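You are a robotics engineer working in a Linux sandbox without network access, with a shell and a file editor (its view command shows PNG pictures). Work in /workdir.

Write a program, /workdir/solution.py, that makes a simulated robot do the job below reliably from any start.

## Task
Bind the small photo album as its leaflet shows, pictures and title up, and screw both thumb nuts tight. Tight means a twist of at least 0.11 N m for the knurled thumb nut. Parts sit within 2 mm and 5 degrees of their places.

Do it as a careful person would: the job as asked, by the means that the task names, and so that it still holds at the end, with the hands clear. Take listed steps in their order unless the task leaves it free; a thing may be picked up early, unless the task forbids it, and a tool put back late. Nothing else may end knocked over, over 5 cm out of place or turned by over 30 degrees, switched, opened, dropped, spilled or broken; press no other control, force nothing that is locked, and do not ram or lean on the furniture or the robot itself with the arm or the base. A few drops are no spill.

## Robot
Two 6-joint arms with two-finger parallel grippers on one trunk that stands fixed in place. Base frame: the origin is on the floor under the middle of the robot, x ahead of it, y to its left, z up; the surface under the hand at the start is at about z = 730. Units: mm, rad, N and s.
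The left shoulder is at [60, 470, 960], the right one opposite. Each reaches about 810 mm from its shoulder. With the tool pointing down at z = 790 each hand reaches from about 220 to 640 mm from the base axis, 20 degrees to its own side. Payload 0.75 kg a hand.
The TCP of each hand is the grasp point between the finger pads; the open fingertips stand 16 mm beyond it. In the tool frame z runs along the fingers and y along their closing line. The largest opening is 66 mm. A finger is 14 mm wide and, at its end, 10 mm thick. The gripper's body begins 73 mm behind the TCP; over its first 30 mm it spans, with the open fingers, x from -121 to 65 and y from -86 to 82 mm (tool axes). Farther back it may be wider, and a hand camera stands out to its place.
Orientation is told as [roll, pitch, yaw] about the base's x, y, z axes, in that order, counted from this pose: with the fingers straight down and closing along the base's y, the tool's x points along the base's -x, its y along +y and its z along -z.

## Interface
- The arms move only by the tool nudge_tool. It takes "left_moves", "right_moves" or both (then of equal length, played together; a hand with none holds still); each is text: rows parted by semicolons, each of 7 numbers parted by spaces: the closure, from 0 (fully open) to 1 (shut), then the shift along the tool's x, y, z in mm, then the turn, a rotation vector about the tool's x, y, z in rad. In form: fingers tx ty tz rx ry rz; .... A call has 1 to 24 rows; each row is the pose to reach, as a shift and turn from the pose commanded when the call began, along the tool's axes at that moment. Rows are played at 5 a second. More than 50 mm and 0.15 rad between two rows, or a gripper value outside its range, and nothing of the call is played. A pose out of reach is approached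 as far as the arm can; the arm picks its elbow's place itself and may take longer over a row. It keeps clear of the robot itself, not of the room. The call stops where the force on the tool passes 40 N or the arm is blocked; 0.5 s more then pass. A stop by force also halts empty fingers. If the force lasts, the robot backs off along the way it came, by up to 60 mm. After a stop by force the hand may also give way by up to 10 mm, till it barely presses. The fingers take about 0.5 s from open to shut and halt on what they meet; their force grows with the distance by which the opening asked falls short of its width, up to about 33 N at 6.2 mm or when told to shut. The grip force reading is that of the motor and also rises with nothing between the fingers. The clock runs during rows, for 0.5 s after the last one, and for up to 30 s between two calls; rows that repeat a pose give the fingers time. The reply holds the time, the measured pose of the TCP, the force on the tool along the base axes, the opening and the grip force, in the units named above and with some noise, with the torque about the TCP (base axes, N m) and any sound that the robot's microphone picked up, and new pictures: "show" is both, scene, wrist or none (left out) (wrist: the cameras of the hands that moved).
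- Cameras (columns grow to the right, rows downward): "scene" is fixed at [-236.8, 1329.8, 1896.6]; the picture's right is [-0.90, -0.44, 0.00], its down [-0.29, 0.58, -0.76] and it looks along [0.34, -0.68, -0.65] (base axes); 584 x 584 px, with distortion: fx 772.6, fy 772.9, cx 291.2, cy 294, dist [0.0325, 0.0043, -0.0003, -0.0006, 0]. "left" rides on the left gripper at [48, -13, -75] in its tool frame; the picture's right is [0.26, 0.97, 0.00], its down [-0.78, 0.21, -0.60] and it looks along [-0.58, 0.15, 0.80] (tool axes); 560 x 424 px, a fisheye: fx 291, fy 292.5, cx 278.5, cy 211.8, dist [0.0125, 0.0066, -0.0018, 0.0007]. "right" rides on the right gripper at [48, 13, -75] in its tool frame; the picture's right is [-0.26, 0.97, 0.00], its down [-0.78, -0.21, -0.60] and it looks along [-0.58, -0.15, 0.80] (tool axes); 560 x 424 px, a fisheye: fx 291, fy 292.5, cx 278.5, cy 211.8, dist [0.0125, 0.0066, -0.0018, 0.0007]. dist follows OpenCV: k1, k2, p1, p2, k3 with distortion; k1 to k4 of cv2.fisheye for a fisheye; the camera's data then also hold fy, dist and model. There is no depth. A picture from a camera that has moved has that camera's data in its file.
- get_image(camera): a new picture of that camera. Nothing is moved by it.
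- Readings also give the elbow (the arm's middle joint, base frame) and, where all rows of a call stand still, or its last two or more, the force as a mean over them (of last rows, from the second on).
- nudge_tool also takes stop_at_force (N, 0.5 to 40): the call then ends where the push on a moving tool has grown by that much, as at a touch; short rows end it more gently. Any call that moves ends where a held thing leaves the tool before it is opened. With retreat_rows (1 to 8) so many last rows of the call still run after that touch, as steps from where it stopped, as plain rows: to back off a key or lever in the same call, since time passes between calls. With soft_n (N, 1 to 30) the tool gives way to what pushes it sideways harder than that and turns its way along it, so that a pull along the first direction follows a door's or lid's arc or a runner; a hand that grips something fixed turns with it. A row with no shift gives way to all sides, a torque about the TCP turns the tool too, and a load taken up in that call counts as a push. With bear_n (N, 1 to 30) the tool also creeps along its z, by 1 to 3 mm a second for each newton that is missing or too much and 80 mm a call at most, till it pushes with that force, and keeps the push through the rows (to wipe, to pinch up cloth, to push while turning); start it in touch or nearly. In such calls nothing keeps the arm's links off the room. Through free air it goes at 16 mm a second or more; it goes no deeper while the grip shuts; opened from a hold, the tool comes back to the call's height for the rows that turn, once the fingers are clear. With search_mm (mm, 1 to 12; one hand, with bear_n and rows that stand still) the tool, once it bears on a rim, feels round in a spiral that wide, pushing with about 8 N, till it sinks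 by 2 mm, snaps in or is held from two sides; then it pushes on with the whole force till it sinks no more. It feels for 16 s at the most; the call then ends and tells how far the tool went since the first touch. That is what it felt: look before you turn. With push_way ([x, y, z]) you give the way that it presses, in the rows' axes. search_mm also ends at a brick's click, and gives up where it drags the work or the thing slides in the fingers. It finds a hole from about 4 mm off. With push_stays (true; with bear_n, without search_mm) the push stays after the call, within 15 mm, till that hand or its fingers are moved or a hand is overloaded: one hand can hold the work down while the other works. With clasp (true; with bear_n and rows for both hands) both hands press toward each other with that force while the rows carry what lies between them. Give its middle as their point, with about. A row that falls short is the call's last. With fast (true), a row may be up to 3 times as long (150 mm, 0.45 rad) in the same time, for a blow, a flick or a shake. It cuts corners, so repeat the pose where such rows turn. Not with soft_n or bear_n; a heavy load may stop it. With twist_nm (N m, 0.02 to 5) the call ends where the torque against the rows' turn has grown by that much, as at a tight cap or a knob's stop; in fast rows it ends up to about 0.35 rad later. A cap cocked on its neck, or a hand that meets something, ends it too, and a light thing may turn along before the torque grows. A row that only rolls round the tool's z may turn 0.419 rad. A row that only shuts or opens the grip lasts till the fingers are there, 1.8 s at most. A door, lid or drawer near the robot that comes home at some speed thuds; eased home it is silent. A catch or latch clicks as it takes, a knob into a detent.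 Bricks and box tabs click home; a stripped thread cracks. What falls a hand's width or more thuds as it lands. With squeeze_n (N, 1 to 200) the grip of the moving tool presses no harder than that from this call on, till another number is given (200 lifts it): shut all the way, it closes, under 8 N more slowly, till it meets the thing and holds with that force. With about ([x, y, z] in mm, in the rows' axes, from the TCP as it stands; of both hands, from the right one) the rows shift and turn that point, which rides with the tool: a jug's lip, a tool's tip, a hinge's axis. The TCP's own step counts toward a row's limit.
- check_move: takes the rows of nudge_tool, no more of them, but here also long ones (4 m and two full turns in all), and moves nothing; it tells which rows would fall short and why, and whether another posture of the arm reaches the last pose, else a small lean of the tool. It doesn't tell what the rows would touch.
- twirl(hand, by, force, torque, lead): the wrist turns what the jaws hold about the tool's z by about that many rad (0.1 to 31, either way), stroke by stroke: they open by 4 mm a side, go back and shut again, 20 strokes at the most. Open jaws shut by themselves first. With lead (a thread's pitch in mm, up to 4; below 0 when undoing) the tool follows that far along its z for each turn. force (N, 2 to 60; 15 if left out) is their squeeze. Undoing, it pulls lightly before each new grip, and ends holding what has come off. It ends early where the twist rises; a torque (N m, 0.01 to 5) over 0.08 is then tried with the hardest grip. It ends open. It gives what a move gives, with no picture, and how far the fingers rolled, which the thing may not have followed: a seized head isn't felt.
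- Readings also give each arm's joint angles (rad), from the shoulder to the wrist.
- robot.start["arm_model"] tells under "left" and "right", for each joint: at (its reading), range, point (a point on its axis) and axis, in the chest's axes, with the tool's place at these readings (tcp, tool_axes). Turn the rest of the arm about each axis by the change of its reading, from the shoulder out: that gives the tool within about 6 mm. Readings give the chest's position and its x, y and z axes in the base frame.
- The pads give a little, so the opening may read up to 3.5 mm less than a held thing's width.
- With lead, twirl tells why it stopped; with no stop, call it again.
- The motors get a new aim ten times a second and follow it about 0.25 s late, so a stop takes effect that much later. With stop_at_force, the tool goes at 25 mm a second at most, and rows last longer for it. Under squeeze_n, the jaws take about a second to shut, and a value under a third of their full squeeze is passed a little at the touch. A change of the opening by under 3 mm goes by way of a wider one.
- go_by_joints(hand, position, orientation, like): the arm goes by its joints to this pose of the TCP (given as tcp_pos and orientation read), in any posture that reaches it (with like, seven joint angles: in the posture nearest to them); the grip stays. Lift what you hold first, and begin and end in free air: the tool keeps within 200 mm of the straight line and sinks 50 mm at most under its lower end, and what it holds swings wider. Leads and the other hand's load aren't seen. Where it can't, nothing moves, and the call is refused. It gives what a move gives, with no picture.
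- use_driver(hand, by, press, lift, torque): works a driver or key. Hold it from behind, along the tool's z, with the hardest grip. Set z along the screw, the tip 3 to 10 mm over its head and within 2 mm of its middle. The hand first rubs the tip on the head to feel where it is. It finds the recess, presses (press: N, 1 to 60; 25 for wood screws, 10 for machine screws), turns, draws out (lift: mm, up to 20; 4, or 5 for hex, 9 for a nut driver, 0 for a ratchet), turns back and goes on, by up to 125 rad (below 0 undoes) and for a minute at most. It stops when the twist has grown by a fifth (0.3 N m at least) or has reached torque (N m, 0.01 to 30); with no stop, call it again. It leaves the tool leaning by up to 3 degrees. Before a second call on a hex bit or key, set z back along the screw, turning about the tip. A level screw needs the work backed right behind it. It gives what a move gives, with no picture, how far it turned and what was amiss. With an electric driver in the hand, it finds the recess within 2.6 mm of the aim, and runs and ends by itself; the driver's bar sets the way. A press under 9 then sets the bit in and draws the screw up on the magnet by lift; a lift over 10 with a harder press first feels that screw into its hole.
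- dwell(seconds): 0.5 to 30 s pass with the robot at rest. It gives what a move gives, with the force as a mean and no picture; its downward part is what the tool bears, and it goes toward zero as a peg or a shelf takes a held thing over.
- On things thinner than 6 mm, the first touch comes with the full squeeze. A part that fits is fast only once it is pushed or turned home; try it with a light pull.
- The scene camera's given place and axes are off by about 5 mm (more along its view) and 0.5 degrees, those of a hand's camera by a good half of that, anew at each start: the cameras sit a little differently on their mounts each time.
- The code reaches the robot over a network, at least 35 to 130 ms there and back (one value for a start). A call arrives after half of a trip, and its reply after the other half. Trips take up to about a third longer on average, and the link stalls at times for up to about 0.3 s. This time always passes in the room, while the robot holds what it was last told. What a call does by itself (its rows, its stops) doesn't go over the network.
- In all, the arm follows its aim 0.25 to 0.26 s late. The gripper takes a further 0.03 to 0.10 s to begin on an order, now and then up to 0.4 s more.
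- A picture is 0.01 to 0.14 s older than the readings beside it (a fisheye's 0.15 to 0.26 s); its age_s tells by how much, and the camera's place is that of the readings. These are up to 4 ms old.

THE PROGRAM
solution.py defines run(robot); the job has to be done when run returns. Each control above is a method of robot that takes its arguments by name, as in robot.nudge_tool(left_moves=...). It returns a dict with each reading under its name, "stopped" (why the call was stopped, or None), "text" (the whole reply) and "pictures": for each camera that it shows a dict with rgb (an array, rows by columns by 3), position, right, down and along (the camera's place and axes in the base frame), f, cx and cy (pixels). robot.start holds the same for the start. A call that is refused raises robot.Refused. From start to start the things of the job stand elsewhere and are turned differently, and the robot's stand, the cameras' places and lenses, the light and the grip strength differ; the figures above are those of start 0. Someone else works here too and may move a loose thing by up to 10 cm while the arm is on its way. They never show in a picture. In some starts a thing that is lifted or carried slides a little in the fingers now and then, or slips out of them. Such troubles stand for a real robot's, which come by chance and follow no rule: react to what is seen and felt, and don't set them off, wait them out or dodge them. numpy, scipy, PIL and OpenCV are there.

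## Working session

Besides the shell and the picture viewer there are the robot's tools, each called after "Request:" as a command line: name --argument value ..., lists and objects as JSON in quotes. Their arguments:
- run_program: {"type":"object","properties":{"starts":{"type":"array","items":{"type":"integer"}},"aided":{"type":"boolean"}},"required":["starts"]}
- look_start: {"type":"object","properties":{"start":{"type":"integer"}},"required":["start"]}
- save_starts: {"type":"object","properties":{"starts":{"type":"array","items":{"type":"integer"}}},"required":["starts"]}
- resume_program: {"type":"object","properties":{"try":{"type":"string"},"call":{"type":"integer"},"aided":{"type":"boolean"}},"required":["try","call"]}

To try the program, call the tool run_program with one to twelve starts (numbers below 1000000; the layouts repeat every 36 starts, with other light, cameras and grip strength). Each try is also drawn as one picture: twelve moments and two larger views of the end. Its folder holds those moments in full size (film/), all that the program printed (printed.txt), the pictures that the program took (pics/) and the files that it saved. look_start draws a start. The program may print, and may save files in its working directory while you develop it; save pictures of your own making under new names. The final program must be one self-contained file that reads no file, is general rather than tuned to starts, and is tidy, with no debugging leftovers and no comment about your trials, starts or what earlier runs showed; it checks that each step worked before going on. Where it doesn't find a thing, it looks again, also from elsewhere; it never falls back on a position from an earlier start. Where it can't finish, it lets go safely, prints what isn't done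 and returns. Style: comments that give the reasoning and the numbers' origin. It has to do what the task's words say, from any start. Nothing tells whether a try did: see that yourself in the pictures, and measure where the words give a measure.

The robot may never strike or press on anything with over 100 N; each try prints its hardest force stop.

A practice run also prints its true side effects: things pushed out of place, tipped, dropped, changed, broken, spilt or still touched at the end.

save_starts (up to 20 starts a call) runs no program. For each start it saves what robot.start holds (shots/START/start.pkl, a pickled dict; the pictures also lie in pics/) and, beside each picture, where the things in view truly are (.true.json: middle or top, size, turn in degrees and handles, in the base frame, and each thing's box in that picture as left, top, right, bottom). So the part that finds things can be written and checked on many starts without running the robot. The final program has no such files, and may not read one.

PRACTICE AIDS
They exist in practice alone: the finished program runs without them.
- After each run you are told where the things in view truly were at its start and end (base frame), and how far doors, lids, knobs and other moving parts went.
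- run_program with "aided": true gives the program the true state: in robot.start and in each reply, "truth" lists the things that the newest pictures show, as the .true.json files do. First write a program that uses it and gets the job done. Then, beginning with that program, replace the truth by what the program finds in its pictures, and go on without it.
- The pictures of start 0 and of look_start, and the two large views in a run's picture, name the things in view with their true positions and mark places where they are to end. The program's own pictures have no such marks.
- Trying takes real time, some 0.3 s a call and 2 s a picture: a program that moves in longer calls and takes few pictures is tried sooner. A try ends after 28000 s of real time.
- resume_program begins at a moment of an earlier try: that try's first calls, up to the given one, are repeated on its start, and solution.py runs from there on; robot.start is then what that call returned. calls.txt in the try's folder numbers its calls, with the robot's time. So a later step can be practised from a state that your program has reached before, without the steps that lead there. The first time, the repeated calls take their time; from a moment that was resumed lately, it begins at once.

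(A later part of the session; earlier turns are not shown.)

```bash
cd /workdir && cat src/i_planning.py src/y_dbg.py src/a_geometry.py
```

```text
# ------------------------------------------------------------------------------------ planning
# A hold is a part's pose in the tool's axes. Choices are weighed by costs without a unit.

GRIP_DEPTH = 2.5            # how far the fingertips reach below a leaf where there is room
NUT_DEPTH = 5.5             # and beyond the middle of a nut's head
TILTS = np.radians(np.arange(-30, 51, 5))       # beyond these the gripper's body meets the table
REGRASP_COST = 4.0          # of laying a part down somewhere better and taking it again
STAND_FRONT, STAND_TOP = 184.0, 847.0           # the robot's own stand, with a margin
# The hand's outermost points: the ends of the fingers' rail, the camera, the bracket opposite
# to it and the fingers' backs.
HAND = np.array([(x, side * y, z) for side in (-1, 1) for x, y, z in (
    (10, 86, -73), (-10, 86, -73), (65, 15, -73), (65, 15, -100), (-110, 20, -88),
    (-125, 20, -125), (-24, 30, -38), (10, 45, -55), (-10, 45, -55))], float)


def opening_for(shape):
    """Five millimetres to spare on each side, as far as the gripper opens."""
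    return min(FULL_OPENING, shape.width + 10)


def spots_of(places, points):
    """The same points carried by each of several poses."""
    turned = np.asarray(points, float) @ places[..., :3, :3].swapaxes(-1, -2)
    return turned + places[..., None, :3, 3]


def tilt_of(tools):
    return np.arctan2(-tools[..., 2, 0], -tools[..., 2, 2])


def reach_costs(arm, tools):
    """An arm's cost for each pose; it is endless where the hand would meet the robot's stand."""
    points = spots_of(tools, HAND)
    meets = ((points[..., 0] < STAND_FRONT) & (points[..., 2] < STAND_TOP)).any(-1)
    return np.where(meets, np.inf, arm.kinematics.stretch(tools))


class Relief:
    """The heights of all that the hand must keep clear of, with 2 mm to spare all round."""

    CELL = 1.5
    CORNER, SIZE = np.array([0.0, -600.0]), np.array([600, 900])
    BODY = patch(180, 164, -73, 26, middle=(-28, 0))        # the gripper's, from its description

    def __init__(self, scene, without):
        points = scene.surface(without)
        points = points[np.argsort(points[:, 2])]
        heights = np.full(self.SIZE, TABLE, np.float32)
        heights[self.cells(points)] = points[:, 2]
        self.heights, self.wide, self.broad = (cv2.dilate(heights, np.ones((cells, cells)))
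                                               for cells in (3, 9, 17))

    def cells(self, points):
        index = np.clip(np.int32((points[..., :2] - self.CORNER) / self.CELL), 0, self.SIZE - 1)
        return index[..., 0], index[..., 1]

    def under(self, points):
        return self.heights[self.cells(points)]

    def lift(self, tools, shape=None, wide=False):
        """How far the tool must rise from each pose to grip or free a part there, or stay shut.

        With `wide` the fingers keep 6 mm away from things.
        """
        held, inner = (shape.width / 2, opening_for(shape) / 2) if shape else (0, 0)
        finger = [(x, y, FINGERTIP) for x in (-7, 0, 7)
                  for y in (held, inner, inner + 5, inner + 9.5)]
        finger += [(x, inner + y, FINGERTIP - rise) for rise in (12, 40)
                   for x in (-7 - 0.35 * rise, 0, 8 + 0.2 * rise) for y in (0, 9.5 + 0.5 * rise)]
        fingers = spots_of(tools, np.vstack([finger, np.multiply(finger, (1, -1, 1))]))
        body = spots_of(tools, self.BODY)
        below = (self.wide if wide else self.heights)[self.cells(fingers)]
        return np.maximum((below - fingers[..., 2]).max(1, initial=0),
                          (self.broad[self.cells(body)] - body[..., 2]).max(1) + 3)


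# Across a leaf, with the camera toward either end, at any offset from the middle and any tilt.
LEAF_GRASPS = np.array([flip @ tool_pose(offset, 0, 0, 0, tilt) @ pose((0, 0, -FINGERTIP))
                        for flip in (np.eye(4), HALF_TURN) for offset in range(-75, 76, 10)
                        for tilt in TILTS])


def rolled(place, angle, height=0.0):
    """A leaf's pose, turned about a line along it."""
    return place @ pose((0, 0, height), (angle, 0, 0)) @ pose((0, 0, -height))


def grip_frame(part):
    """A part's pose as the hand takes it. A spacer is too narrow to tell its roll."""
    if part.shape is not SPACER_STRIP:
        return part.pose
    return rolled(part.pose, -np.arctan2(*part.pose[2, 1:3]), SPACER / 2)


def leaf_grasps(part, relief):
    """Poses of the tool at a leaf or spacer, what each lacks of the full depth, and its cost."""
    shape, place = part.shape, grip_frame(part)
    # The hand leans sideways as the leaf does, or 3 degrees less so that its lower finger gets
    # deeper. Gripped more askew, a leaf turns onto its edge in the jaws.
    eases = (0, -0.05 * np.sign(place[2, 1])) if abs(place[2, 1]) > 0.05 else (0,)
    frames = np.repeat([rolled(place, ease) for ease in eases], len(LEAF_GRASPS), axis=0)
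    tools = frames @ np.tile(LEAF_GRASPS, (len(eases), 1, 1))
    corners = [(x, side * shape.width / 2, FINGERTIP) for side in (-1, 1) for x in (-7, 7)]
    higher_tip = spots_of(inverse(place) @ tools, corners)[..., 2].reshape(-1, 2, 2).min(2).max(1)
    tools[:, :3, 3] -= frames[:, :3, 2] * (higher_tip + GRIP_DEPTH)[:, None]
    lift = relief.lift(tools, shape)
    tools[:, :3, 3] += frames[:, :3, 2] * lift[:, None]
    # Under 1.5 mm of bite a grasp grows doubtful; on a page the photos' edge may still catch.
    lacking = np.maximum(0, lift - GRIP_DEPTH - (shape.thickness - 1.5))
    return tools, lift, (0.15 * lift + (0.8 if shape.is_page else 2.0) * lacking ** 1.5
                         + 0.12 * np.minimum(relief.lift(tools, shape, wide=True), 5))


def nut_grasps(part, relief):
    """Poses of the tool at a nut's head. The jaws close across the axis of one that leans."""
    axis, asides = part.pose[:3, 2], np.array([-3.5, 0, 3.5])
    yaws = np.arange(24) * np.pi / 12
    if lean_of(part.pose) > 0.3:
        yaws = np.arctan2(axis[1], axis[0]) + np.array([0, np.pi])
    tools = np.array([tool_pose(*carry(part.pose, (0, 0, NUT_HEAD)), yaw, tilt)
                      @ pose((aside, 0, NUT_DEPTH - FINGERTIP))
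                      for yaw in yaws for tilt in TILTS for aside in asides])
    lift = relief.lift(tools, NUT)
    tools[:, 2, 3] += lift
    # Laid down at the utmost tilt, the nut should stand nearly upright.
    tilts = tilt_of(inverse(part.pose) @ tools)
    return tools, lift, ((lift / 2.5) ** 2 + abs(np.resize(asides, len(tools))) / 3
                         + abs(tilts - np.clip(tilts, TILTS[0], TILTS[-1])) / 0.05)


def seating_costs(arm, shape, grasps, seats, relief, leeway=1.0):
    """What it costs to bring a part to each seat (rows) with each grasp (in the part's axes).

    Also returns how far above its seat it must be let go, which is little for a leaf: one that
    falls down the posts tends to wedge. A spacer is let go over the photos beside it.
    """
    tools = (np.array(seats)[:, None] @ grasps).reshape(-1, 4, 4)
    lift = relief.lift(tools, shape)
    tilt = tilt_of(tools)
    limit = {SPACER_STRIP: 3.0, NUT: -3.5}.get(shape, 0.0) + 4 * leeway
    possible = ((lift < limit) & (abs(tools[:, 2, 1]) < 0.09 * leeway)
                & (abs(tilt - 0.1) < 0.45 + 0.1 * leeway))
    costs = np.where(possible, reach_costs(arm, tools) + (tilt / 0.38) ** 2, np.inf)
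    return costs.reshape(len(seats), -1), lift.reshape(len(seats), -1)


def offset_costs(shape, grasps):
    """Best is 20 mm toward the camera's end: then the camera sees both holes of a held leaf."""
    offsets = spots_of(grasps, [(0, 0, FINGERTIP)])[:, 0, 0] * -np.sign(grasps[:, 1, 1])
    return ((offsets - 20) / (30 if shape is SPACER_STRIP else 45)) ** 2 * (shape is not NUT)


def failure_costs(tools, failures):
    """Poses near one at which the hand has failed are shunned."""
    apart = [np.linalg.norm((tools - failure)[:, :3, 1:] * (60, 20, 1), axis=(1, 2))
             for failure in failures]
    return sum(3 * np.exp(-(distance / 20) ** 2) for distance in apart)


def reaches_from_above(arm, tool):
    return arm.reaches(tool, backed(tool, 100))


class Grasp:
    """The cheapest way to take a part: straight to its seat or, failing that, to lay it down.

    A hand that is `poised` over the part stays there unless another grasp is clearly better.
    """

    def __init__(self, scene, arms, part, seats, failures, poised=None):
        self.part, self.wanted, self.cost = part, bool(seats) and not part.may_be_rolled, np.inf
        shape, relief = part.shape, Relief(scene, part)
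        tools, lifts, costs = (nut_grasps if shape is NUT else leaf_grasps)(part, relief)
        costs = costs + failure_costs(tools, failures)
        grasps = inverse(grip_frame(part)) @ tools
        awkward = offset_costs(shape, grasps) + (tilt_of(tools) / 0.9) ** 2
        options = []
        for arm in arms:
            taking = costs + reach_costs(arm, tools)
            if poised:
                apart = np.linalg.norm((tools - poised.tool)[:, :3] * (40, 40, 40, 1), axis=(1, 2))
                taking += np.where(arm is poised.arm, np.minimum(apart / 40, 0.8), 0.8)
            ways = [(None, REGRASP_COST * bool(seats) + awkward / 2)]
            if self.wanted:
                ways += zip(seats, seating_costs(arm, shape, grasps, seats, relief)[0] + awkward)
            options += [(taking[i] + cost[i], arm, seat, i) for seat, cost in ways
                        for i in np.flatnonzero(taking + cost < 60)]
        reaches = functools.cache(lambda arm, i: reaches_from_above(arm, tools[i]))
        for total, arm, seat, i in sorted(options, key=lambda option: option[0])[:600]:
            if reaches(arm, i) and (seat is None or reaches_from_above(arm, seat @ grasps[i])):
                self.cost, self.arm, self.tool, self.lift = total, arm, tools[i], lifts[i]
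                self.direct = seat is not None  # dbg
                break


class Pull:
    """The cheapest way to draw a leaf from where the hand can't straddle it.

    That is close to the robot's stand or far out. The shut fingers reach in at a slant, hook
    behind the leaf near one end and go by `way`, toward the middle of the arm's reach.
    """

    def __init__(self, scene, arms, part, failures):
        self.part, self.cost, relief = part, np.inf, Relief(scene, part)
        across, lengths = unit(np.cross(part.pose[:3, 0], (0, 0, 1))), np.arange(0, 81, 5.0)
        for side, offset, swerve, tilt in itertools.product((-1, 1), (-75, -60, -45, 45, 60, 75),
                                                            (-0.4, 0, 0.4), (0.55, 0.7)):
            edge = carry(part.pose, (offset, side * part.shape.width / 2, 0))
            way = turn((0, 0, swerve)) @ across * side
            hook = edge - across * side * (6 + 10 * abs(swerve)) - (0, 0, GRIP_DEPTH)
            tool = tool_pose(*hook, np.arctan2(way[1], way[0]), tilt) @ pose((-7, 0, -FINGERTIP))
            lifts = relief.lift(np.array([pose(way * length) @ tool for length in lengths]))
            front = edge + (lengths + part.shape.width + 3)[:, None] * way
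            count = np.cumprod((lifts < GRIP_DEPTH + 2) & (relief.under(front) < edge[2] + 4)).sum()
            if count < 6:
                continue
            tool, way = raised(tool, lifts[:count].max()), way * lengths[count - 1]
            for arm in arms:
                middle = (380, arm.kinematics.shoulder[1] / 2)
                before, after = (np.linalg.norm(spot[:2] - middle) for spot in (edge, edge + way))
                cost = (2 * REGRASP_COST + after / 200 + (after - before) / 25 + abs(swerve) + tilt
                        + (reach_costs(arm, tool[None]) + failure_costs(tool[None], failures))[0])
                if after < before - 15 and cost < self.cost and arm.reaches(tool, pose(way) @ tool):
                    self.cost, self.arm, self.tool, self.way = cost, arm, tool, way


def plan_seating(scene, arm, part, hold, seats=None):
    """The seat for a held part and the height over it at which to let go; None if none suits."""
    seats, grasp = seats or scene.seats(part.shape), inverse(hold)
    costs, lifts = seating_costs(arm, part.shape, grasp[None], seats, Relief(scene, part), 1.8)
    return next(((seats[i], lifts[i, 0]) for i in np.argsort(costs[:, 0])
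                 if costs[i, 0] < np.inf and reaches_from_above(arm, seats[i] @ grasp)), None)


def resting_places(scene, shape, relief):
    """Level poses in which a part can lie, on free table or across a rest, and their costs."""
    ground = scene.ground
    free = (ground.free > 0.5) & (relief.under(ground.SPOTS) == TABLE)
    room = cv2.distanceTransform(cv2.medianBlur(np.uint8(free), 3), cv2.DIST_L2, 3) * ground.CELL
    spots = ground.SPOTS[::4, ::4][room[::4, ::4] > shape.width / 2 + 12] + (0, 0, TABLE)
    places = np.tile([flat_pose(0, 0, 0, yaw) for yaw in np.arange(24) * np.pi / 12],
                     (len(spots), 1, 1))
    places[:, :3, 3] = np.repeat(spots, 24, axis=0)
    outline = patch(shape.length, shape.width, step=12)
    spare = room[ground.cells(spots_of(places, outline))].min(1, initial=99)
    places, costs = places[spare > 5], 10 / np.minimum(spare[spare > 5], 25)
    # Rails give the fingers room to reach below a leaf. Laid over one rail only, it tips by some
    # degrees until its other end is on the table.
    across = [(rest @ flat_pose(x, y, RAIL_HEIGHT, np.radians(side * 90 + skew)), abs(y) / 70)
              for rest, length in scene.rests for side in (-1, 1) for skew in (-30, -15, 0, 15, 30)
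              for y in (-100, -80, -12, 0, 12, 80, 100) for x in np.arange(-length, length, 8)
              if abs(x) + 60 * abs(np.tan(np.radians(skew))) + shape.width / 4 + 15 < length / 2]
    if across and shape is not NUT:
        across, tipping = map(np.array, zip(*across))
        around = spots_of(across, patch(shape.length + 10, shape.width + 10, step=8))
        clear = (np.isin(relief.under(around) - TABLE, (0, REST_BOARD, RAIL_HEIGHT)).all(1)
                 & (ground.table[ground.cells(around)].mean(1) > 0.9))
        places, costs = np.vstack([places, across[clear]]), np.r_[costs, tipping[clear]]
    return places, costs + np.linalg.norm(places[:, :2, 3] - scene.jig[:2, 3], axis=1) / 300


def plan_parking(scene, arms, arm, part, grasp):
    """Where to lay a held part down so that it can be taken to its seat from there.

    `grasp` is the tool's pose in the part's axes. Returns the part's pose as it is let go.
    """
    shape, relief = part.shape, Relief(scene, part)
    places, costs = resting_places(scene, shape, relief)
    costs += reach_costs(arm, places @ grasp)
    order = np.argsort(costs)[:min(4000, np.isfinite(costs).sum())]
    places, costs = places[order], costs[order]
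    # The next grasps that would do, reckoned with the fingertips as low as the part's underside.
    nexts = np.array([flip @ tool_pose(offset * (shape is not NUT), 0, 7 * abs(np.sin(tilt)), 0, tilt)
                      @ pose((0, 0, -FINGERTIP)) for flip in (np.eye(4), HALF_TURN)
                      for offset in (20, 40) for tilt in TILTS[2:-2:2]])
    onward = np.full(len(places), 2 * REGRASP_COST)
    for other in arms:
        seating = seating_costs(other, shape, nexts, scene.seats(shape), relief)[0].min(0)
        onward = np.minimum(onward, (reach_costs(other, places[:, None] @ nexts) + seating
                                     + offset_costs(shape, nexts)).min(1, initial=np.inf))
    lifts = relief.lift(places @ grasp, shape)
    for i in np.argsort(costs + onward + lifts / 8)[:400]:
        place = raised(places[i], lifts[i])
        if reaches_from_above(arm, place @ grasp):
            return place
    return None


def choose(scene, arms, failures, poised=None):
    """The next move: the part whose turn it is or else what lies on it or over its seat."""
    shape, options = scene.next_shape, []
    for part in scene.of(shape):
        first, moves = next((other for other in scene.parts if scene.is_over_seat(other)), part), 0
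        while moves < 3 and (upper := [other for other in scene.parts if other.lies_on(first)]):
            first, moves = upper[0], moves + 1
        plan = Grasp(scene, arms, first, scene.seats(shape) * (first.shape is shape), failures, poised)
        if plan.cost > 2 * REGRASP_COST and first.shape is not NUT:
            plan = min(plan, Pull(scene, arms, first, failures), key=lambda plan: plan.cost)
        # A part with few edges found may be half hidden, or not there at all.
        doubtful = part.support < 60 and shape is not NUT
        options.append((plan.cost + 10 * moves + 2 * doubtful, plan))
    cost, plan = min(options, key=lambda option: option[0], default=(np.inf, None))
    return plan if cost < np.inf else None
import pickle, time, sys, os, types, io
LOG = []
LIVE = [None]


def say(*a):
    if LIVE[0] is None or LIVE[0].__dict__.get('offline'):
        print(*a)
    else:
        with open('say.txt', 'a') as f:
            print('[%d %.0fs]' % (LIVE[0].n, time.process_time()), *a, file=f)


def record(arm, what, data):
    if what == 'look':
        data.number = LIVE[0].n
    elif what == 'follow':
        LOG.append(dict(n=LIVE[0].n, h=arm.side, aim=arm.aim, q=arm.joints, **data))


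class Tap:
    """Logs the replies (without pictures' pixels) so that a try can be replayed offline."""
    def __init__(self, robot, n=0):
        self.robot, self.n, self.start, self.Refused = robot, n, robot.start, robot.Refused
        LIVE[0] = self
        np.set_printoptions(precision=2, suppress=True, linewidth=200)
        self.keep('start', {}, robot.start)

    def keep(self, name, args, reply):
        slim = dict(reply, pictures={k: {a: b for a, b in p.items() if a != 'rgb'} for k, p in (reply.get('pictures') or {}).items()})
        with open('calls.pkl', 'ab') as f:
            pickle.dump((self.n, name, args, slim), f)

    def __getattr__(self, name):
        def call(**args):
            reply = getattr(self.robot, name)(**args)
            self.n += 1
            self.keep(name, args, reply)
            sounds = [l for l in reply['text'].split('\n') if 'sound' in l or 'heard' in l]
            if reply.get('stopped') or sounds:
                say('   !', name, str(reply.get('stopped'))[:150], sounds)
            return reply
        return call


def named():
    return {k: v for k, v in [(s.name, s) for s in globals().values() if isinstance(s, Shape)] + [(s.name, s) for s in PAGES]
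            + [(k, v) for k, v in globals().items() if isinstance(v, type) and v.__module__ == Shape.__module__]}


def freeze(obj, path):
    names = {id(v): k for k, v in named().items()}

    class P(pickle.Pickler):
        def persistent_id(self, o):
            if o is LIVE[0]:
                return 'robot'
            if isinstance(o, np.ndarray) and o.shape[:2] == (424, 560):
                return 'picture'
            return names.get(id(o))
    with open(path, 'wb') as f:
        P(f).dump(obj)


def thaw(path):
    names = dict(named(), robot=LIVE[0], picture=None)

    class U(pickle.Unpickler):
        def persistent_load(self, k):
            return names[k]
    with open(path, 'rb') as f:
        return U(f).load()


def show(p):
    return np.r_[p[:3, 3], np.degrees(np.arctan2(p[2, 1], p[2, 2])), np.degrees(-np.arcsin(p[2, 0])), np.degrees(yaw_of(p))].round(1)


def sb(a, b):
    s = step_between(a, b)
    return np.r_[s[:3], np.degrees(s[3:])].round(1)


def tell(scene, arms=None):
    if arms and not LIVE[0].__dict__.get('offline'):
        pickle.dump(([(a.kinematics.errors, a.cast) for a in arms], scene.jig), open('cal.pkl', 'wb'))
    say('  scene:', '; '.join('%s %s n%d' % (p.shape.name[:3], show(p.pose).round().astype(int).tolist(), p.support) for p in scene.parts),
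        '| rests', [show(r)[[0, 1, 5]].round().astype(int).tolist() for r, _ in scene.rests])


def describe(p):
    if p is None:
        return 'None'
    g = inverse(p.part.pose) @ p.tool
    return '%s %s %s cost %.1f at %s n%d off %.0f tilt %.0f ask %.0f %s' % (
        type(p).__name__, p.part.shape.name, p.arm.side, p.cost, show(p.part.pose), p.part.support, carry(g, (0, 0, 16))[0] * -np.sign(g[1, 1]),
        np.degrees(tilt_of(p.tool)), np.degrees(g[2, 1]), 'lift %.1f %s' % (p.lift, 'direct' * p.direct) if isinstance(p, Grasp) else p.way)


"""Bind the small photo album: stack its leaves on the two posts and tighten both thumb nuts.

The arms' readings are some millimetres and degrees off, and a hole clears a post by about half a
millimetre. So the program first learns the arms' errors from the hand cameras' pictures of the
parts, then measures every part on the table, in the hand and on the stack by fitting its known
edges to a picture. Units are mm, rad and N; a pose is a 4 x 4 matrix in the base frame.
"""
import contextlib
import functools
import itertools

import cv2
import numpy as np
from scipy.spatial.transform import Rotation


# ------------------------------------------------------------------------------------ geometry

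def turn(vector):
    """The rotation matrix of a rotation vector."""
    return cv2.Rodrigues(np.array(vector, float))[0]


def turn_of(matrix):
    """The rotation vector of a rotation matrix."""
    return Rotation.from_matrix(matrix).as_rotvec()


def unit(vector):
    return vector / np.linalg.norm(vector, axis=-1, keepdims=True)


def pose(shift=(0, 0, 0), rotation=(0, 0, 0)):
    """A pose from a shift and a rotation, which is a vector or a matrix."""
    result = np.eye(4)
    result[:3, :3] = turn(rotation) if np.ndim(rotation) == 1 else rotation
    result[:3, 3] = shift
    return result


def inverse(place):
    return pose(-place[:3, 3] @ place[:3, :3], place[:3, :3].T)


def carry(place, points):
    """Points given in a pose's own axes, in the axes that the pose is given in."""
    return np.asarray(points, float) @ place[:3, :3].T + place[:3, 3]


def step_between(start, end):
    """Shift and turn (six numbers) from one pose to another, along the axes of the first."""
    relative = inverse(start) @ end
    return np.r_[relative[:3, 3], turn_of(relative[:3, :3])]


def stepped(place, step):
    return place @ pose(step[:3], step[3:])


def raised(place, height):
    return pose((0, 0, height)) @ place


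def flat_pose(x, y, z, yaw):
    return pose((x, y, z), (0, 0, yaw))


def yaw_of(place):
    return np.arctan2(place[1, 0], place[0, 0])


def lean_of(place):
    """The angle between a pose's z axis and the vertical, whichever way it points."""
    return np.arccos(min(1.0, abs(place[2, 2])))


def spread(*sigmas):
    """A covariance from standard deviations."""
    return np.diag(np.square(np.array(sigmas, float)))


def grid(xs, ys, z=0.0):
    """All points (x, y, z) of a level grid, as an array of rows (y) by columns (x) by 3."""
    x, y = np.meshgrid(xs, ys)
    return np.dstack([x, y, np.full(x.shape, float(z))])
```

```bash
cd /workdir && cat src/b_kinematics.py src/e_fitting.py && cat exp/off.py exp/p1.py exp/hard.py tools/ed.py tools/lg.sh
```

```text
# ---------------------------------------------------------------------------------- kinematics

JOINTS = [0, 1, 3, 4, 5, 6]                 # the third of the seven readings is no real joint
FINGERS_DOWN = np.diag([-1.0, 1.0, -1.0])   # the tool's axes at roll = pitch = yaw = 0
WRIST_TO_TCP = 200.0
NEAREST, FARTHEST, STRETCHED = 200.0, 588.0, 606.0      # the wrist's distance from the shoulder

# The hand cameras' nominal places on the tool, from the robot's description.
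CAMERA_MOUNT = {"left": pose((48, -13, -75), (-0.5435, -0.4184, 1.265)),
                "right": pose((48, 13, -75), (-0.4489, -0.5823, 1.760))}

# An arm's errors: six joint offsets (rad), the bend of the four loaded joints under the arm's
# weight (rad at a lever of 300 mm), and the camera's shift and turn on its mount. The spreads
# follow the description: joints off by degrees, the camera by some 3 mm and 0.3 degrees.
ERROR_USUAL = np.r_[np.zeros(6), -0.0015, 0.01, -0.007, -0.005, np.zeros(6)]
ERROR_SIGMA = np.r_[0.02, 0.02, 0.02, 0.04, 0.03, 0.04, [0.004] * 4, 3, 3, 4, [0.003] * 3]


class Kinematics:
    """Turns joint readings into poses and back, as read or with the arm's errors taken out."""

    def __init__(self, start, side):
        model = start["arm_model"][side]
        chest = np.round(start["chest position"])
        self.side = side
        self.at = np.array(model["at"])[JOINTS]
        self.limits = np.array(model["range"])[JOINTS]
        self.points = np.array(model["point"])[JOINTS] + chest
        axes = np.array(model["axis"])[JOINTS]
        self.axes = axes / np.linalg.norm(axes, axis=1, keepdims=True)
        self.tool = pose(model["tcp"] + chest, turn_of(np.transpose(model["tool_axes"])))
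        self.shoulder = self.points[1]
        self.unscrews = np.sign(self.axes[5, 2])    # the last joint's way; the arms are mirrored
        self.errors = ERROR_USUAL.copy()

    def chain(self, joints):
        """The tool's pose as the robot would read it, and each joint's axis and point."""
        place, axes, points = np.eye(4), np.empty((6, 3)), np.empty((6, 3))
        for i in range(6):
            axes[i], points[i] = place[:3, :3] @ self.axes[i], carry(place, self.points[i])
            rotation = turn(self.axes[i] * (joints[i] - self.at[i]))
            place = place @ pose(self.points[i] - rotation @ self.points[i], rotation)
        return place @ self.tool, axes, points

    def read_pose(self, joints):
        return self.chain(joints)[0]

    def jacobian(self, joints):
        """How the tool shifts and turns along the base's axes with each joint."""
        tool, axes, points = self.chain(joints)
        return tool, np.hstack([np.cross(axes, tool[:3, 3] - points), axes]).T

    def joints_for_reading(self, place, seed):
        """The joints nearest to the seed that read as this pose; None if it is out of reach."""
        joints = np.array(seed, float)
        for _ in range(30):
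            tool, jacobian = self.jacobian(joints)
            miss = np.r_[place[:3, 3] - tool[:3, 3], turn_of(place[:3, :3] @ tool[:3, :3].T)]
            step = np.linalg.lstsq(jacobian, miss, rcond=None)[0]
            joints += step * min(1.0, 0.4 / max(abs(step).max(), 1e-9))
            if abs(step).max() < 1e-5:
                return joints
        return None

    def stretch(self, tools):
        """A cost for each pose of the tool; it grows, at last without end, as the elbow or the
        wrist comes straight. There the arm moves coarsely and misjudges forces."""
        wrist = tools[..., :3, 3] - WRIST_TO_TCP * tools[..., :3, 2] - self.shoulder
        distance, level = np.linalg.norm(wrist, axis=-1), unit(wrist[..., :2])
        slope = np.arcsin(wrist[..., 2] / distance) - np.arccos(np.minimum(distance / STRETCHED, 1))
        bend = np.arccos(np.cos(slope) * (level * tools[..., :2, 2]).sum(-1)
                         + np.sin(slope) * tools[..., 2, 2])
        costs = np.maximum(0, distance - 540) / 100 + (np.maximum(0, 0.9 - bend) / 0.25) ** 2
        return np.where((NEAREST + 15 < distance) & (distance < FARTHEST - 4), costs, np.inf)

    def joints_for(self, place):
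        """The readings at which the tool truly stands at a pose; None if the arm can't take it."""
        def bearing(tool):
            wrist = carry(tool, (0, 0, -WRIST_TO_TCP)) - self.shoulder
            return np.arctan2(wrist[1], wrist[0]), np.linalg.norm(wrist)

        azimuth, distance = bearing(place)
        if not NEAREST < distance < FARTHEST:
            return None
        swing = azimuth - bearing(self.tool)[0]
        joints = np.array([self.at[0] + swing * self.axes[0, 2], 0.4, 1.2, 0, 1.5, self.at[5]])
        joints[5] += (yaw_of(place) - yaw_of(self.tool) - swing) * self.unscrews
        joints = self.joints_for_reading(place, joints)
        if joints is None:
            return None
        joints -= self.slack(joints, self.errors)
        joints[5] = (joints[5] + np.pi) % (2 * np.pi) - np.pi
        room = np.minimum(joints - self.limits[:, 0], self.limits[:, 1] - joints).min()
        return joints if room > 0.08 and joints[4] > 0.35 else None     # a straight wrist locks

    def loads(self, joints):
        """The arm's weight on the four joints that bear it, as levers in units of 300 mm."""
        tool, axes, points = self.chain(joints)

        def lever(joint, weight_at):
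            arm = weight_at - points[joint]
            return (arm[0] * axes[joint, 1] - arm[1] * axes[joint, 0]) / 300

        hand, wrist = tool[:3, 3], points[4]
        return np.array([1.2 * lever(1, points[2]) + (lever(1, wrist) + lever(1, hand)) / 2,
                         (lever(2, wrist) + lever(2, hand)) / 2, lever(3, hand), lever(4, hand)])

    def slack(self, joints, errors):
        """By how much each joint truly stands beyond its reading."""
        return errors[:6] + np.r_[0, errors[6:10] * self.loads(joints), 0]

    def true_pose(self, joints, errors=None):
        errors = self.errors if errors is None else errors
        return self.read_pose(joints + self.slack(joints, errors))

    def mount(self, errors=None):
        """The camera's pose in the tool's axes."""
        errors = self.errors if errors is None else errors
        nominal = CAMERA_MOUNT[self.side]
        return pose(nominal[:3, 3] + errors[10:13], nominal[:3, :3] @ turn(errors[13:]))

    def camera_pose(self, joints, errors=None):
        return self.true_pose(joints, errors) @ self.mount(errors)
# ------------------------------------------------------------------ fitting a shape to pictures

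class Edges:
    """The places in one picture where a shape's edges may be, near where a pose puts them."""

    def __init__(self, view, shape, place, covariance):
        self.view = view
        points, outward, along, usable = shape.edges_from(carry(inverse(place), view.pose[:3, 3]))
        to_camera = inverse(view.pose) @ place
        pixels, beside, beyond = (view.lens(carry(to_camera, points + way))
                                  for way in (0, 0.1 * along, 0.1 * outward))
        normals = (beside - pixels)[:, ::-1] * (1, -1)
        normals *= (np.sign(((beyond - pixels) * normals).sum(1))
                    / (np.linalg.norm(normals, axis=1) + 1e-9))[:, None]
        usable &= sample(view.clear, pixels[None])[0] > 0
        self.index = np.flatnonzero(usable)
        self.points, self.normals = points[usable], normals[usable]
        self.reach = 2.0
        self.found, self.strength = np.zeros((2, len(self.points), 3))
        # How far each edge moves across its line with a step of the pose.
        steps = np.vstack([np.zeros(3), np.eye(3) * 0.01])[:, None]
        across = (view.lens(carry(to_camera, self.points + steps)) * self.normals).sum(2)
        shifts = (across[1:] - across[0]).T / 0.01
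        self.slopes = np.hstack([shifts, np.cross(self.points, shifts)])
        if usable.any():
            sigma = np.sqrt(((self.slopes @ covariance) * self.slopes).sum(1))
            self.search(shape, pixels[usable], shape.looks[usable], np.minimum(2 + 2.2 * sigma, 30))

    def search(self, shape, pixels, looks, reaches):
        """Keeps the three best edges on the line across each point."""
        self.reach = np.percentile(reaches, 80)
        offsets = np.arange(-np.ceil(reaches.max()) - 3, np.ceil(reaches.max()) + 3.1, 0.5)
        lines = pixels[:, None] + offsets[:, None] * self.normals[:, None]
        aside = 1.2 * self.normals[:, None, ::-1] * (1, -1)
        rgb, own = (sum(sample(image, lines + k * aside) for k in (-1, 0, 1)) / 3
                    for image in (self.view.rgb, self.view.colour(shape.colour)))
        rgb /= self.view.level

        def at(values, shift):
            return values[:, 6 + shift:len(offsets) - 6 + shift]

        red, green, blue = cv2.split(rgb)
        white, light = np.minimum(np.minimum(red, green), blue), (red + green + blue) / 3
        signal = np.choose(looks.astype(int)[:, None], [
            np.sqrt(sum((at(tone, 1) - at(tone, -1)) ** 2 for tone in (red, green, blue))),
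            2 * (at(white, 1) - at(white, -1)),
            2 * at(light, 0) - at(light, 3) - at(light, -3),
            (at(own, -2) - at(own, 2)) / 3])
        inside = np.maximum(at(own, -3), at(own, -5))
        ends = inside * (1 - np.minimum(at(own, 4), at(own, 6)))
        gate = np.choose(looks.astype(int)[:, None], [
            ends,
            np.clip((at(white, 3) - 0.9) / 0.3, 0, 1) * np.clip(3 * inside, 0.3, 1),
            np.minimum(at(own, 6), at(own, -6)) / 2 + 0.5,
            ends])
        clear = sample(self.view.clear, lines) > 0
        score = np.clip(signal / 0.12, 0, 1) * gate * at(clear, 2) * at(clear, -2)
        score *= np.abs(at(offsets[None], 0)) <= reaches[:, None]
        score = score[:, 1:-1] * ((signal[:, 1:-1] >= signal[:, :-2])
                                  & (signal[:, 1:-1] > signal[:, 2:]))
        best = np.argsort(-score, axis=1)[:, :3]
        self.strength = np.take_along_axis(score, best, 1)
        self.found = offsets[6] + 0.5 * peak_places(signal, best + 1)

    def match(self, step, scale):
        """After a step of the pose: for each point, the likeliest edge's distance and weight."""
        misses = self.found - (self.slopes @ step)[:, None]
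        weights = self.strength / (1 + (misses / scale) ** 2) ** 2
        rows, best = np.arange(len(misses)), weights.argmax(1)
        return misses[rows, best], weights[rows, best]


class Fit:
    """The pose that best lays a shape's edges on those of some pictures, given a first guess.

    `support` counts the edge points that were found and `share` is their part of those in view.
    Steps and covariances are along the part's own axes.
    """

    def __init__(self, shape, views, guess, covariance):
        self.shape, self.views, self.pose = shape, views, guess
        prior, doubt = np.linalg.inv(covariance), covariance
        for done in (1, 2, 3):
            self.edges = [Edges(view, shape, self.pose, doubt) for view in views]
            gone, step = step_between(guess, self.pose), np.zeros(6)
            # Far edges count at first; then the scale narrows to a pixel.
            for scale in np.geomspace(max(e.reach for e in self.edges) * 0.8, 1.2, 7):
                self.information, pull = np.zeros((6, 6)), np.zeros(6)
                for edges in self.edges:
                    misses, weights = edges.match(step, scale)
                    weighted = edges.slopes.T * weights / max(scale / 2, 1) ** 2
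                    self.information += weighted @ edges.slopes
                    pull += weighted @ misses
                self.covariance = np.linalg.inv(self.information + prior)
                step = step + self.covariance @ (pull - prior @ (gone + step))
            self.pose = stepped(self.pose, step)
            self.weights = [edges.match(step, 1.8)[1] for edges in self.edges]
            self.support = sum(weights.sum() for weights in self.weights)
            self.share = self.support / max(1, sum(map(len, self.weights)))
            if self.share < 0.15:
                break
            doubt = 2 * self.covariance + covariance * 0.1 ** done

    def share_of(self, chosen):
        """The share that was found of some of the shape's points, and how many were in view."""
        weights = np.concatenate([w[chosen[e.index]] for w, e in zip(self.weights, self.edges)])
        return weights.sum() / max(1, len(weights)), len(weights)


class Plan:
    """A picture redrawn as seen from straight above, on a level plane, 2 mm to a cell."""

    CELL = 2.0

    def __init__(self, view, height):
        eye = view.pose[:3, 3]
        reach = 1.6 * (eye[2] - height)     # to about 60 degrees off the plumb line
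        span = np.arange(-reach, reach, self.CELL)
        self.view, self.spots = view, grid(span + eye[0], span + eye[1], height)
        self.pixels = np.float32(view.pixels(self.spots))
        self.seen = np.float32(sample(view.clear, self.pixels) > 0)
        self.bare = self.colour("bare")

    def colour(self, name):
        return sample(self.view.colour(name), self.pixels) * self.seen

    def bars(self, colour, width, most):
        """Poses of the likeliest bars of this colour and width and of the leaves' length.

        Bare table counts against a bar; what is hidden or covered by other parts counts neither
        way, and the same colour beside or beyond it counts against it.
        """
        own = self.colour(colour)
        layers = np.dstack([own - self.bare, own])
        steps = (5.0, 2.0 if width < 30 else 3.0)
        size = (round(LENGTH / steps[0]) | 1, round(width / steps[1]) - 1 | 1)
        peaks = []
        marked = cv2.blur(own, (5, 5)) > 0.7
        for turned, place_of in turned_maps(layers, marked, self.spots, steps, (26, 8), 5):
            fill, near, far = (box_sum(turned[..., k], (size[0] + 2 * a, size[1] + 2 * b))
                               for k, a, b in ((0, 0, 0), (1, 1, 1), (1, 3, 4)))
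            score = (fill - 1.2 * (far - near)) * steps[0] * steps[1] / (LENGTH * width)
            tops = (score > 0.22) & (score >= cv2.dilate(score, np.ones((5, 15))))
            peaks += [(score[y, x], place_of(x, y)) for y, x in np.argwhere(tops)]
        chosen = []
        for _, bar in sorted(peaks, key=lambda peak: -peak[0]):
            if len(chosen) < most and not any(overlap(bar, other, width) > 0.6 for other in chosen):
                chosen.append(bar)
        return chosen

    def dots(self, colour):
        """Poses of the spots of this colour that are about as large as a thumb nut."""
        own = self.colour(colour)
        score = cv2.GaussianBlur(own, (0, 0), 2) - cv2.blur(own, (19, 19))
        tops = (score > 0.5) & (score >= cv2.dilate(score, np.ones((11, 11))))
        return [pose(spot) for spot in self.spots[tops][:6]]


def box_sum(image, size):
    return cv2.boxFilter(image, -1, size, normalize=False, borderType=cv2.BORDER_CONSTANT)


def turned_maps(image, marked, spots, steps, margin, degrees):
    """The marked part of a map, redrawn at each yaw with cells of the given two sizes in mm.

    With each drawing comes a function that tells the pose of one of its cells.
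    """
    marks = np.argwhere(marked)[:, ::-1]
    if len(marks) < 40:
        return
    cell = spots[0, 1, 0] - spots[0, 0, 0]
    image = cv2.blur(image, (2, 2), anchor=(0, 0))
    for yaw in np.radians(np.arange(0, 180, degrees)):
        axes = turn((0, 0, yaw))[:2, :2] * steps / cell
        cells = marks @ np.linalg.inv(axes).T
        low, high = cells.min(0) - margin, cells.max(0) + margin
        warp = np.column_stack([axes, axes @ low])

        def place_of(x, y, warp=warp, yaw=yaw):
            return flat_pose(*(spots[0, 0] + np.r_[warp @ (x, y, 1) + 0.5, 0] * cell), yaw)

        yield cv2.warpAffine(image, warp, tuple(np.int32(high - low).tolist()),
                             flags=cv2.INTER_LINEAR | cv2.WARP_INVERSE_MAP), place_of


def overlap(place, other, width):
    """The share of a bar's middle line that runs within another bar, seen from above."""
    line = carry(place, np.linspace(-LENGTH / 2, LENGTH / 2, 18)[:, None] * (1, 0, 0))
    line = (line - other[:3, 3]) @ turn((0, 0, yaw_of(other)))
    return np.mean((abs(line[:, 0]) < LENGTH / 2 + 30) & (abs(line[:, 1]) < 0.6 * width))


HALF_TURN = pose(rotation=(0, 0, np.pi))


def first_doubt(view, place):
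    """How far a part may be from a guess made on a level plane: mostly along the line of sight."""
    sight = carry(inverse(place), view.pose[:3, 3])
    sight = np.r_[sight / sight[2], 0, 0, 0]
    return spread(4, 2, 1, 0.12, 0.1, 0.03) + np.outer(sight, sight) * 9 ** 2


def find_in_view(shape, plan):
    """The fits of a kind of part that one picture bears out, the best first."""
    if shape is NUT:
        marks = [raised(dot, NUT_HEIGHT - NUT_HEAD) for dot in plan.dots(shape.colour)]
    elif shape.is_page:
        # The photos break up a page's colour, so it is found by the plain strip with the holes.
        marks = [bar @ flip @ pose((0, -18.5, 0)) for bar in plan.bars(shape.colour, 21, 2)
                 for flip in (np.eye(4), HALF_TURN)]
    else:
        marks = plan.bars(shape.colour, shape.width, 6 if shape is SPACER_STRIP else 3)
        marks += [bar @ HALF_TURN for bar in marks if shape is not SPACER_STRIP]
    guesses = [raised(mark, -shape.thickness) for mark in marks]
    fits = [Fit(shape, [plan.view], guess, first_doubt(plan.view, guess)) for guess in guesses]
    return sorted(filter(believable, fits), key=lambda fit: -fit.support)


def believable(fit):
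    """Whether enough of a shape's edges were found, and those that tell it from look-alikes."""
    shape = fit.shape
    if fit.support < (8 if shape is NUT else 25) or fit.share < (0.25 if shape is SPACER_STRIP else 0.35):
        return False
    if shape.is_page or shape is FRONT_COVER:
        share, count = fit.share_of(shape.looks != OUTLINE)
        return share > 0.3 and count >= 10
    return True


def fit_nut(views, guess):
    """Tries a nut upright, on its side and on its head; upright wins unless it fits worse."""
    middle = carry(guess, (0, 0, NUT_HEAD))
    ways = [(0, 0), (0, np.pi)] + [(yaw, np.pi / 2) for yaw in np.arange(8) * np.pi / 4]
    fits = [Fit(NUT, views, flat_pose(*middle, yaw) @ pose(rotation=(0, tip, 0))
                @ pose((0, 0, -NUT_HEAD)), spread(4, 4, 4, 0.12, 0.12, 0.01)) for yaw, tip in ways]
    return max(fits, key=lambda fit: fit.support * (1.1 if fit is fits[0] else 1))
"""Offline views of a recorded run: R=Run('022_start6'); R.view(call); R.scene (after survey); R.arms"""
import sys,pickle,os,glob; sys.path.insert(0,'/workdir')
import lib
from lib import *
np.set_printoptions(precision=1,suppress=True,linewidth=200)
def load(d):
    out=[]
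    with open(d+'/calls.pkl','rb') as f:
        while True:
            try: out.append(pickle.load(f))
            except EOFError: break
    return out
class Run:
    def __init__(s,name,fresh=False):
        s.d=d='/workdir/runs/'+name; s.C=load(d); s.start=s.C[0][3]; s.n=0; s.offline=True; s.Refused=RuntimeError
        files=sorted(glob.glob(d+'/pics/*.png'),key=lambda f:int(os.path.basename(f).split('_')[0])); files=[f for f in files if int(os.path.basename(f).split('_')[0])>0]
        s.file=dict(zip([c[0] for c in s.C[1:] if c[3]['pictures']],files))
        lib.LIVE[0]=s
        if os.path.exists(d+'/cal.pkl') and not fresh:
            s.arms=[Arm(s,h) for h in('left','right')]
            cal,jig=pickle.load(open(d+'/cal.pkl','rb'))
            for a,(e,c) in zip(s.arms,cal): a.kinematics.errors,a.cast=e,c
            s.scene=Scene(jig)
        else:
            s.hands=Hands(s); s.arms=s.hands.arms; s.scene=s.hands.survey()
            pickle.dump(([(a.kinematics.errors,a.cast) for a in s.arms],s.scene.jig),open(d+'/cal.pkl','wb'))
    def reply(s,n):
        r=s.C[n][3]
        return dict(r,pictures={k:dict(p,rgb=cv2.imread(s.file[n])[...,::-1].copy()) for k,p in r['pictures'].items()})
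    def nudge_tool(s,**a):
        if a.get('show'):
            s.n=min(n for n in s.file if n>s.last); s.last=s.n
        else: s.n=min(s.n+1,min(n for n in s.file if n>s.last)-1)
        return s.reply(s.n) if a.get('show') else s.C[s.n][3]
    last=0
    go_by_joints=nudge_tool
    def arm_at(s,n):
        a=s.C[n][2]; arm=s.arms[(a.get('hand') or ('left' if 'left_moves' in a else 'right'))=='right']; arm.read(s.C[n][3]); return arm
    def view(s,n):
        arm=s.arm_at(n); v=View(arm.kinematics,s.reply(n)['pictures'][arm.side],arm.joints,arm.opening); v.balance(arm.cast); v.number=n; return v
    def views(s,a,b): return [s.view(n) for n in s.file if a<=n<=b]
"""planner dry run on the true layouts (parts' poses from centre/yaw; tilt direction guessed from foot/top)"""
from t6 import *
from lay import truth
class FA:
    def __init__(s,st,h): s.kinematics=Kinematics(st,h);s.side=h
    reaches=Arm.reaches
def scene(k):
    T=truth(k);j=[t for t in T if 'back c' in t['name']][0];sc=Scene(flat_pose(*j['centre'],np.radians(j['yaw'])));jx,jy=j['centre'][:2]
    sc.ground.table[:]=(sc.ground.SPOTS[...,0]>jx-160)&(sc.ground.SPOTS[...,1]>jy-260)
    sc.rests=[(flat_pose(*t['centre'][:2],730,np.radians(t['yaw'])),t['size'][0]) for t in T if 'rest' in t['name']]
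    P=sc.ground.SPOTS;sc.ground.free[:]=(P[...,0]>jx-150)&(P[...,0]<jx+340)&(P[...,1]>jy-255)&(P[...,1]<jy+380)
    todo=[]
    for t in T:
        sh=name2shape(t['name'])
        if sh and sh is not BACK_COVER: todo.append((t['centre'][2]-(20 if sh is SPACER_STRIP else 0),sh,t))
    for _,sh,t in sorted(todo,key=lambda a:a[0]):
        rl=Relief(sc,None);tl=np.radians(min(t['tilt'],180-t['tilt']));best=None
        for az in np.radians(np.arange(0,360,5)):
            p=flat_pose(*t['centre'],np.radians(t['yaw']))@pose(rotation=tl*np.array([np.cos(az),np.sin(az),0]))@pose((0,0,-sh.height/2))
            u=carry(p,patch(sh.length,sh.width,0,5));e=abs(u[:,2].min()-t['foot_top_z'][0])+np.maximum(0,rl.heights[rl.cells(u)]-u[:,2]).mean()*3
            if best is None or e<best[0]: best=(e,p)
        sc.parts.append(Part(sh,best[1]))
    return sc
def dry(k):
    st=pickle.load(open(f'/workdir/shots/{k}/start.pkl','rb'));A=[FA(st,h) for h in('left','right')];sc=scene(k);out=[]
    for sh in LEAVES+[NUT,NUT]:
        if not sc.of(sh): out.append('-');sc.stacked+=[sh]*(sh is not NUT);continue
        for n in range(6):
            G=[(Grasp(sc,A,p,sc.seats(sh),[]),[q for q in sc.parts if q.lies_on(p)]) for p in sc.of(sh)]
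            g,b=min(G,key=lambda x:x[0].cost+6*len(x[1]))
            if b: g=Grasp(sc,A,b[0],[],[])
            if g.part.shape is not NUT and g.cost>8:
                u=Pull(sc,A,g.part,[])
                if u.cost<g.cost:
                    p=g.part;e=np.sign((u.tool[:3,3]-p.middle)@p.pose[:3,0]);far=carry(p.pose,(-e*40,0,0));near=carry(p.pose,(e*65,0,0))+u.way*.85;d=unit(near-far)
                    out.append('(PULL%s%.0f %.0f)'%(u.arm.side[0],u.cost,np.linalg.norm(u.way)));p.pose=flat_pose(*(near-65*d)[:2],p.pose[2,3],np.arctan2(d[1],d[0]));continue
            if g.cost==np.inf: out.append(sh.name[:2]+'!NOGRASP%s'%g.part.middle.round());break
            p=g.part;gr=inverse(grip_frame(p))@g.tool
            tag='%s%s%.0f/%d'%(p.shape.name[:2],g.arm.side[0].upper(),g.cost,np.degrees(tilt_of(gr)).round())
            if g.cost>8: tag+=str(p.middle.round())
            if g.direct: out.append(tag);break
            if p.shape is NUT: gr=tool_pose(0,0,NUT_HEAD,0,np.clip(tilt_of(gr),TILTS[0],TILTS[-1]))@pose((0,0,NUT_DEPTH-FINGERTIP))
            pl=plan_parking(sc,A,g.arm,p,gr)
            if pl is None: out.append('(%s NOPARK)'%tag);break
            out.append('(%s%s^%d)'%('B:' if b else '',tag,pl[2,3]-730));p.pose=flat_pose(*pl[:2,3],746 if pl[2,3]>745 and max([0]+[Relief(sc,p).under(carry(pl,patch(100,2))).max()])>745 else 730,yaw_of(pl))
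        sc.parts.remove(g.part)
        if sh is NUT: sc.nutted[HOLE_X]=True
        else: sc.stacked.append(sh)
    print(k,' '.join(out),flush=True)
if __name__=='__main__':
    for k in sys.argv[1:]: dry(int(k))
from lay import truth
import numpy as np
for k in range(36):
    T=truth(k);j=[t for t in T if 'back c' in t['name']][0]
    out=[]
    for t in T:
        if not any(w in t['name'] for w in('page','spacer','front cover','nut')) or 'rest' in t['name']: continue
        c=t['centre'];d=min(np.hypot(c[0]-60,c[1]-470),np.hypot(c[0]-60,c[1]+470))
        tl=min(t['tilt'],180-t['tilt'])
        if c[0]<270 and 'nut' not in t['name'] or d>570 or tl>12:
            out.append('%s(%d,%d,%d y%d t%d d%d)'%(t['name'].replace('album ','').replace('knurled thumb ','')[:3],*c,t['yaw'],t['tilt'],d))
    print(k,'jig',np.round(j['centre'][:2]).astype(int),' '.join(out))
def sub(f,a,b,c=1):
    f='/workdir/src/'+f.replace('.py','')+'.py'; s=open(f).read(); assert s.count(a)>=1,(f,a); assert c==0 or s.count(a)==c,(f,a,s.count(a)); open(f,'w').write(s.replace(a,b))
def between(f,a,b,new):
    """replaces from the start of a up to (not including) b; b None = end of file"""
    f='/workdir/src/'+f.replace('.py','')+'.py'; s=open(f).read(); assert s.count(a)==1,(f,a,s.count(a)); i=s.index(a); j=len(s) if b is None else s.index(b,i+1); open(f,'w').write(s[:i]+new+s[j:])
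#!/bin/bash
# lg.sh RUNDIR from to [pattern to drop]
awk -v a=$2 -v b=$3 '{n=substr($1,2)+0} n>=a && n<=b' /workdir/runs/$1/say.txt | grep -v "${4:-hold\|scene:\|anew\|trim\|closed}" | sed 's/^\[\([0-9]*\) [0-9]*s\]/\1/; s/  */ /g; s/array(//g; s/np.float64(//g; s/\[ /[/g; s/ \]/]/g; s/; the commanded pose.*//; s/(the readings.*//' | cut -c1-${W:-170}
```

```bash
cd /workdir && cat exp/tq.py; grep -n "STOP\|free\|SETBACK\|DONE thumb" runs/023_start16/say.txt | cut -c1-170 | tail -45
```

```text
import sys,pickle,numpy as np
sys.path.insert(0,'/workdir/exp')
def load(d):
    out=[]
    with open(d+'/calls.pkl','rb') as f:
        while True:
            try: out.append(pickle.load(f))
            except EOFError: break
    return out
C=load('/workdir/runs/'+sys.argv[1]); a,b=map(int,sys.argv[2].split('-'))
for n,name,args,r in C[a:b+1]:
    h=args.get('hand') or ('left' if 'left_moves' in args else 'right')
    rows=args.get(h+'_moves','').split(';')
    print(n,name[:5],len(rows),'cl',rows[0][:4],'t%.1f'%r['time'],'q6 %.3f'%r[h+'_joint angles'][6],'w',r[h+'_gripper_width'],'gf',r[h+'_gripper_force'],'F',r[h+'_wrist_force'],'M',r[h+'_ft_torque'],'z',r[h+'_tcp_pos'][2],(r['stopped'] or '')[:60], 'tw' if 'twist_nm' in args else '')
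445:[1575 125s]      6 free [0.13 0.14 2.62] [0.63 0.05 2.92] 0.18 21.8
447:[1585 125s]      7 free [ 0.22 -0.58 -1.19] [ 0.62 -0.67 -0.38] 0.08 21.5
449:[1595 125s]      8 free [ 0.42 -0.77  0.52] [ 0.13 -0.48 -2.7 ] 0.07 21.8
451:[1604 126s]      9 free [ 0.62 -0.88 -2.09] [ 0.82 -0.58 -1.69] 0.11 22.2
453:[1614 126s]      10 free [ 0.61 -0.48 -0.6 ] [ 0.62 -0.57 -0.09] 0.11 22.0
455:[1624 126s]      11 free [ 0.6  -0.57  0.7 ] [ 0.7  -0.97  1.41] 0.06 22.6
458:[1633 126s]      12 STOP [-0.22  0.23  2.38] [ 1.77 -1.34  6.43] at 0.26
460:[1644 126s]      13 free [-0.15  0.33 -0.68] [ 0.43 -0.87 -0.17] 0.15 22.1
462:[1651 126s]      14 free [ 0.53 -1.17  0.33] [ 0.92 -1.16  1.03] 0.12 22.3
464:[1661 127s]      15 free [ 0.09 -0.47  2.31] [ 0.39 -0.77  2.52] 0.07 21.9
465:[1666 127s] SETBACK the nut doesn't come tight
468:[1692 130s]      0 free [-0.28 -0.18 -1.3 ] [-0.57  0.2  -4.42] 0.14 22.1
471:[1702 130s]      1 STOP [-0.17 -0.27  1.43] [0.64 0.14 1.73] at 1.40
474:[1711 130s]      2 STOP [-0.37  0.33  2.42] [ 0.73 -0.05  3.54] at 1.42
476:[1726 130s]      3 free [0.1  0.63 1.88] [1.2  0.65 2.69] 0.16 21.9
478:[1740 131s]      4 free [ 0.36 -0.97 -1.47] [ 0.48 -0.86 -1.05] 0.14 22.1
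480:[1750 131s]      5 free [-0.24 -0.27 -0.17] [-0.05 -0.27  0.43] 0.12 21.9
482:[1759 131s]      6 free [ 0.34 -0.56  1.34] [ 0.24 -0.66  1.64] 0.12 21.9
484:[1769 131s]      7 free [ 0.12 -0.46  2.53] [ 0.73 -0.76  2.84] 0.12 22.0
486:[1781 131s]      8 free [-0.08  0.43  0.8 ] [-0.17  0.22 -2.51] 0.08 21.5
488:[1790 132s]      9 free [ 0.12 -0.48 -1.9 ] [ 0.82 -0.57 -1.1 ] 0.1 21.8
490:[1799 132s]      10 free [ 0.71 -0.57 -0.29] [ 0.82 -0.47  0.01] 0.12 21.5
492:[1811 132s]      11 free [ 0.3  -0.07  1.09] [ 0.9  -0.86  1.71] 0.14 21.9
495:[1821 132s]      12 STOP [-0.17 -0.07  1.01] [0.31 1.13 1.39] at 2.17
497:[1829 132s]      13 free [-0.28 -0.37  2.21] [ 1.02 -0.45  2.83] 0.16 22.0
499:[1838 133s]      14 free [ 0.3  -0.87  1.92] [ 0.51 -0.86  2.43] 0.13 21.9
502:[1850 133s]      15 STOP [-0.24  0.53 -0.48] [1.46 1.25 0.12] at 1.40
503:[1854 133s] SETBACK the nut doesn't come tight
507:[1875 135s]      0 STOP [-0.36 -0.28 -0.78] [ 0.35  0.02 -2.99] at 1.39
509:[1882 136s]      1 free [ 0.55 -0.48 -2.38] [-0.17 -1.18 -2.18] 0.15 22.0
511:[1890 136s]      2 free [-0.28 -0.78 -1.19] [ 0.73 -1.07 -0.88] 0.17 21.8
513:[1900 136s]      3 free [ 0.01 -0.27  0.3 ] [ 0.62 -0.77  1.22] 0.15 22.4
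516:[1910 136s]      4 STOP [ 0.7  -0.56  2.11] [ 1.1  -1.56  2.43] at -0.20
518:[1920 136s]      5 free [0.02 0.23 1.01] [1.13 0.14 1.53] 0.19 22.1
520:[1927 136s]      6 free [ 1.03 -0.56  2.44] [ 1.33 -0.55  2.64] 0.18 21.5
523:[1938 136s]      7 STOP [0.35 0.24 1.13] [ 0.14 -0.46  1.54] at -1.83
525:[1948 137s]      8 free [ 0.12 -0.17  2.23] [ 0.93  0.44 -0.09] 0.21 21.9
528:[1956 137s]      9 STOP [ 0.82 -0.37  1.12] [ 0.32 -0.66  1.52] at -0.26
531:[1966 137s]      10 STOP [-0.2   0.33  2.6 ] [ 0.2  -0.36  3.11] at 1.37
533:[1977 137s]      11 free [-0.36 -0.28 -0.68] [ 0.12 -0.77  0.02] 0.28 21.7
535:[1984 137s]      12 free [ 0.12 -0.77  0.52] [ 0.2  -0.97  1.11] 0.17 22.0
538:[1993 137s]      13 STOP [ 0.18 -0.37  2.3 ] [ 0.57 -0.97  2.61] at 1.30
540:[2007 138s]      14 free [ 0.19 -0.07 -2.67] [ 0.99 -0.66 -2.45] 0.18 22.3
542:[2015 138s]      15 free [-0.22  0.03 -1.97] [ 0.4  -0.16 -1.45] 0.15 22.2
543:[2020 138s] SETBACK the nut doesn't come tight
```

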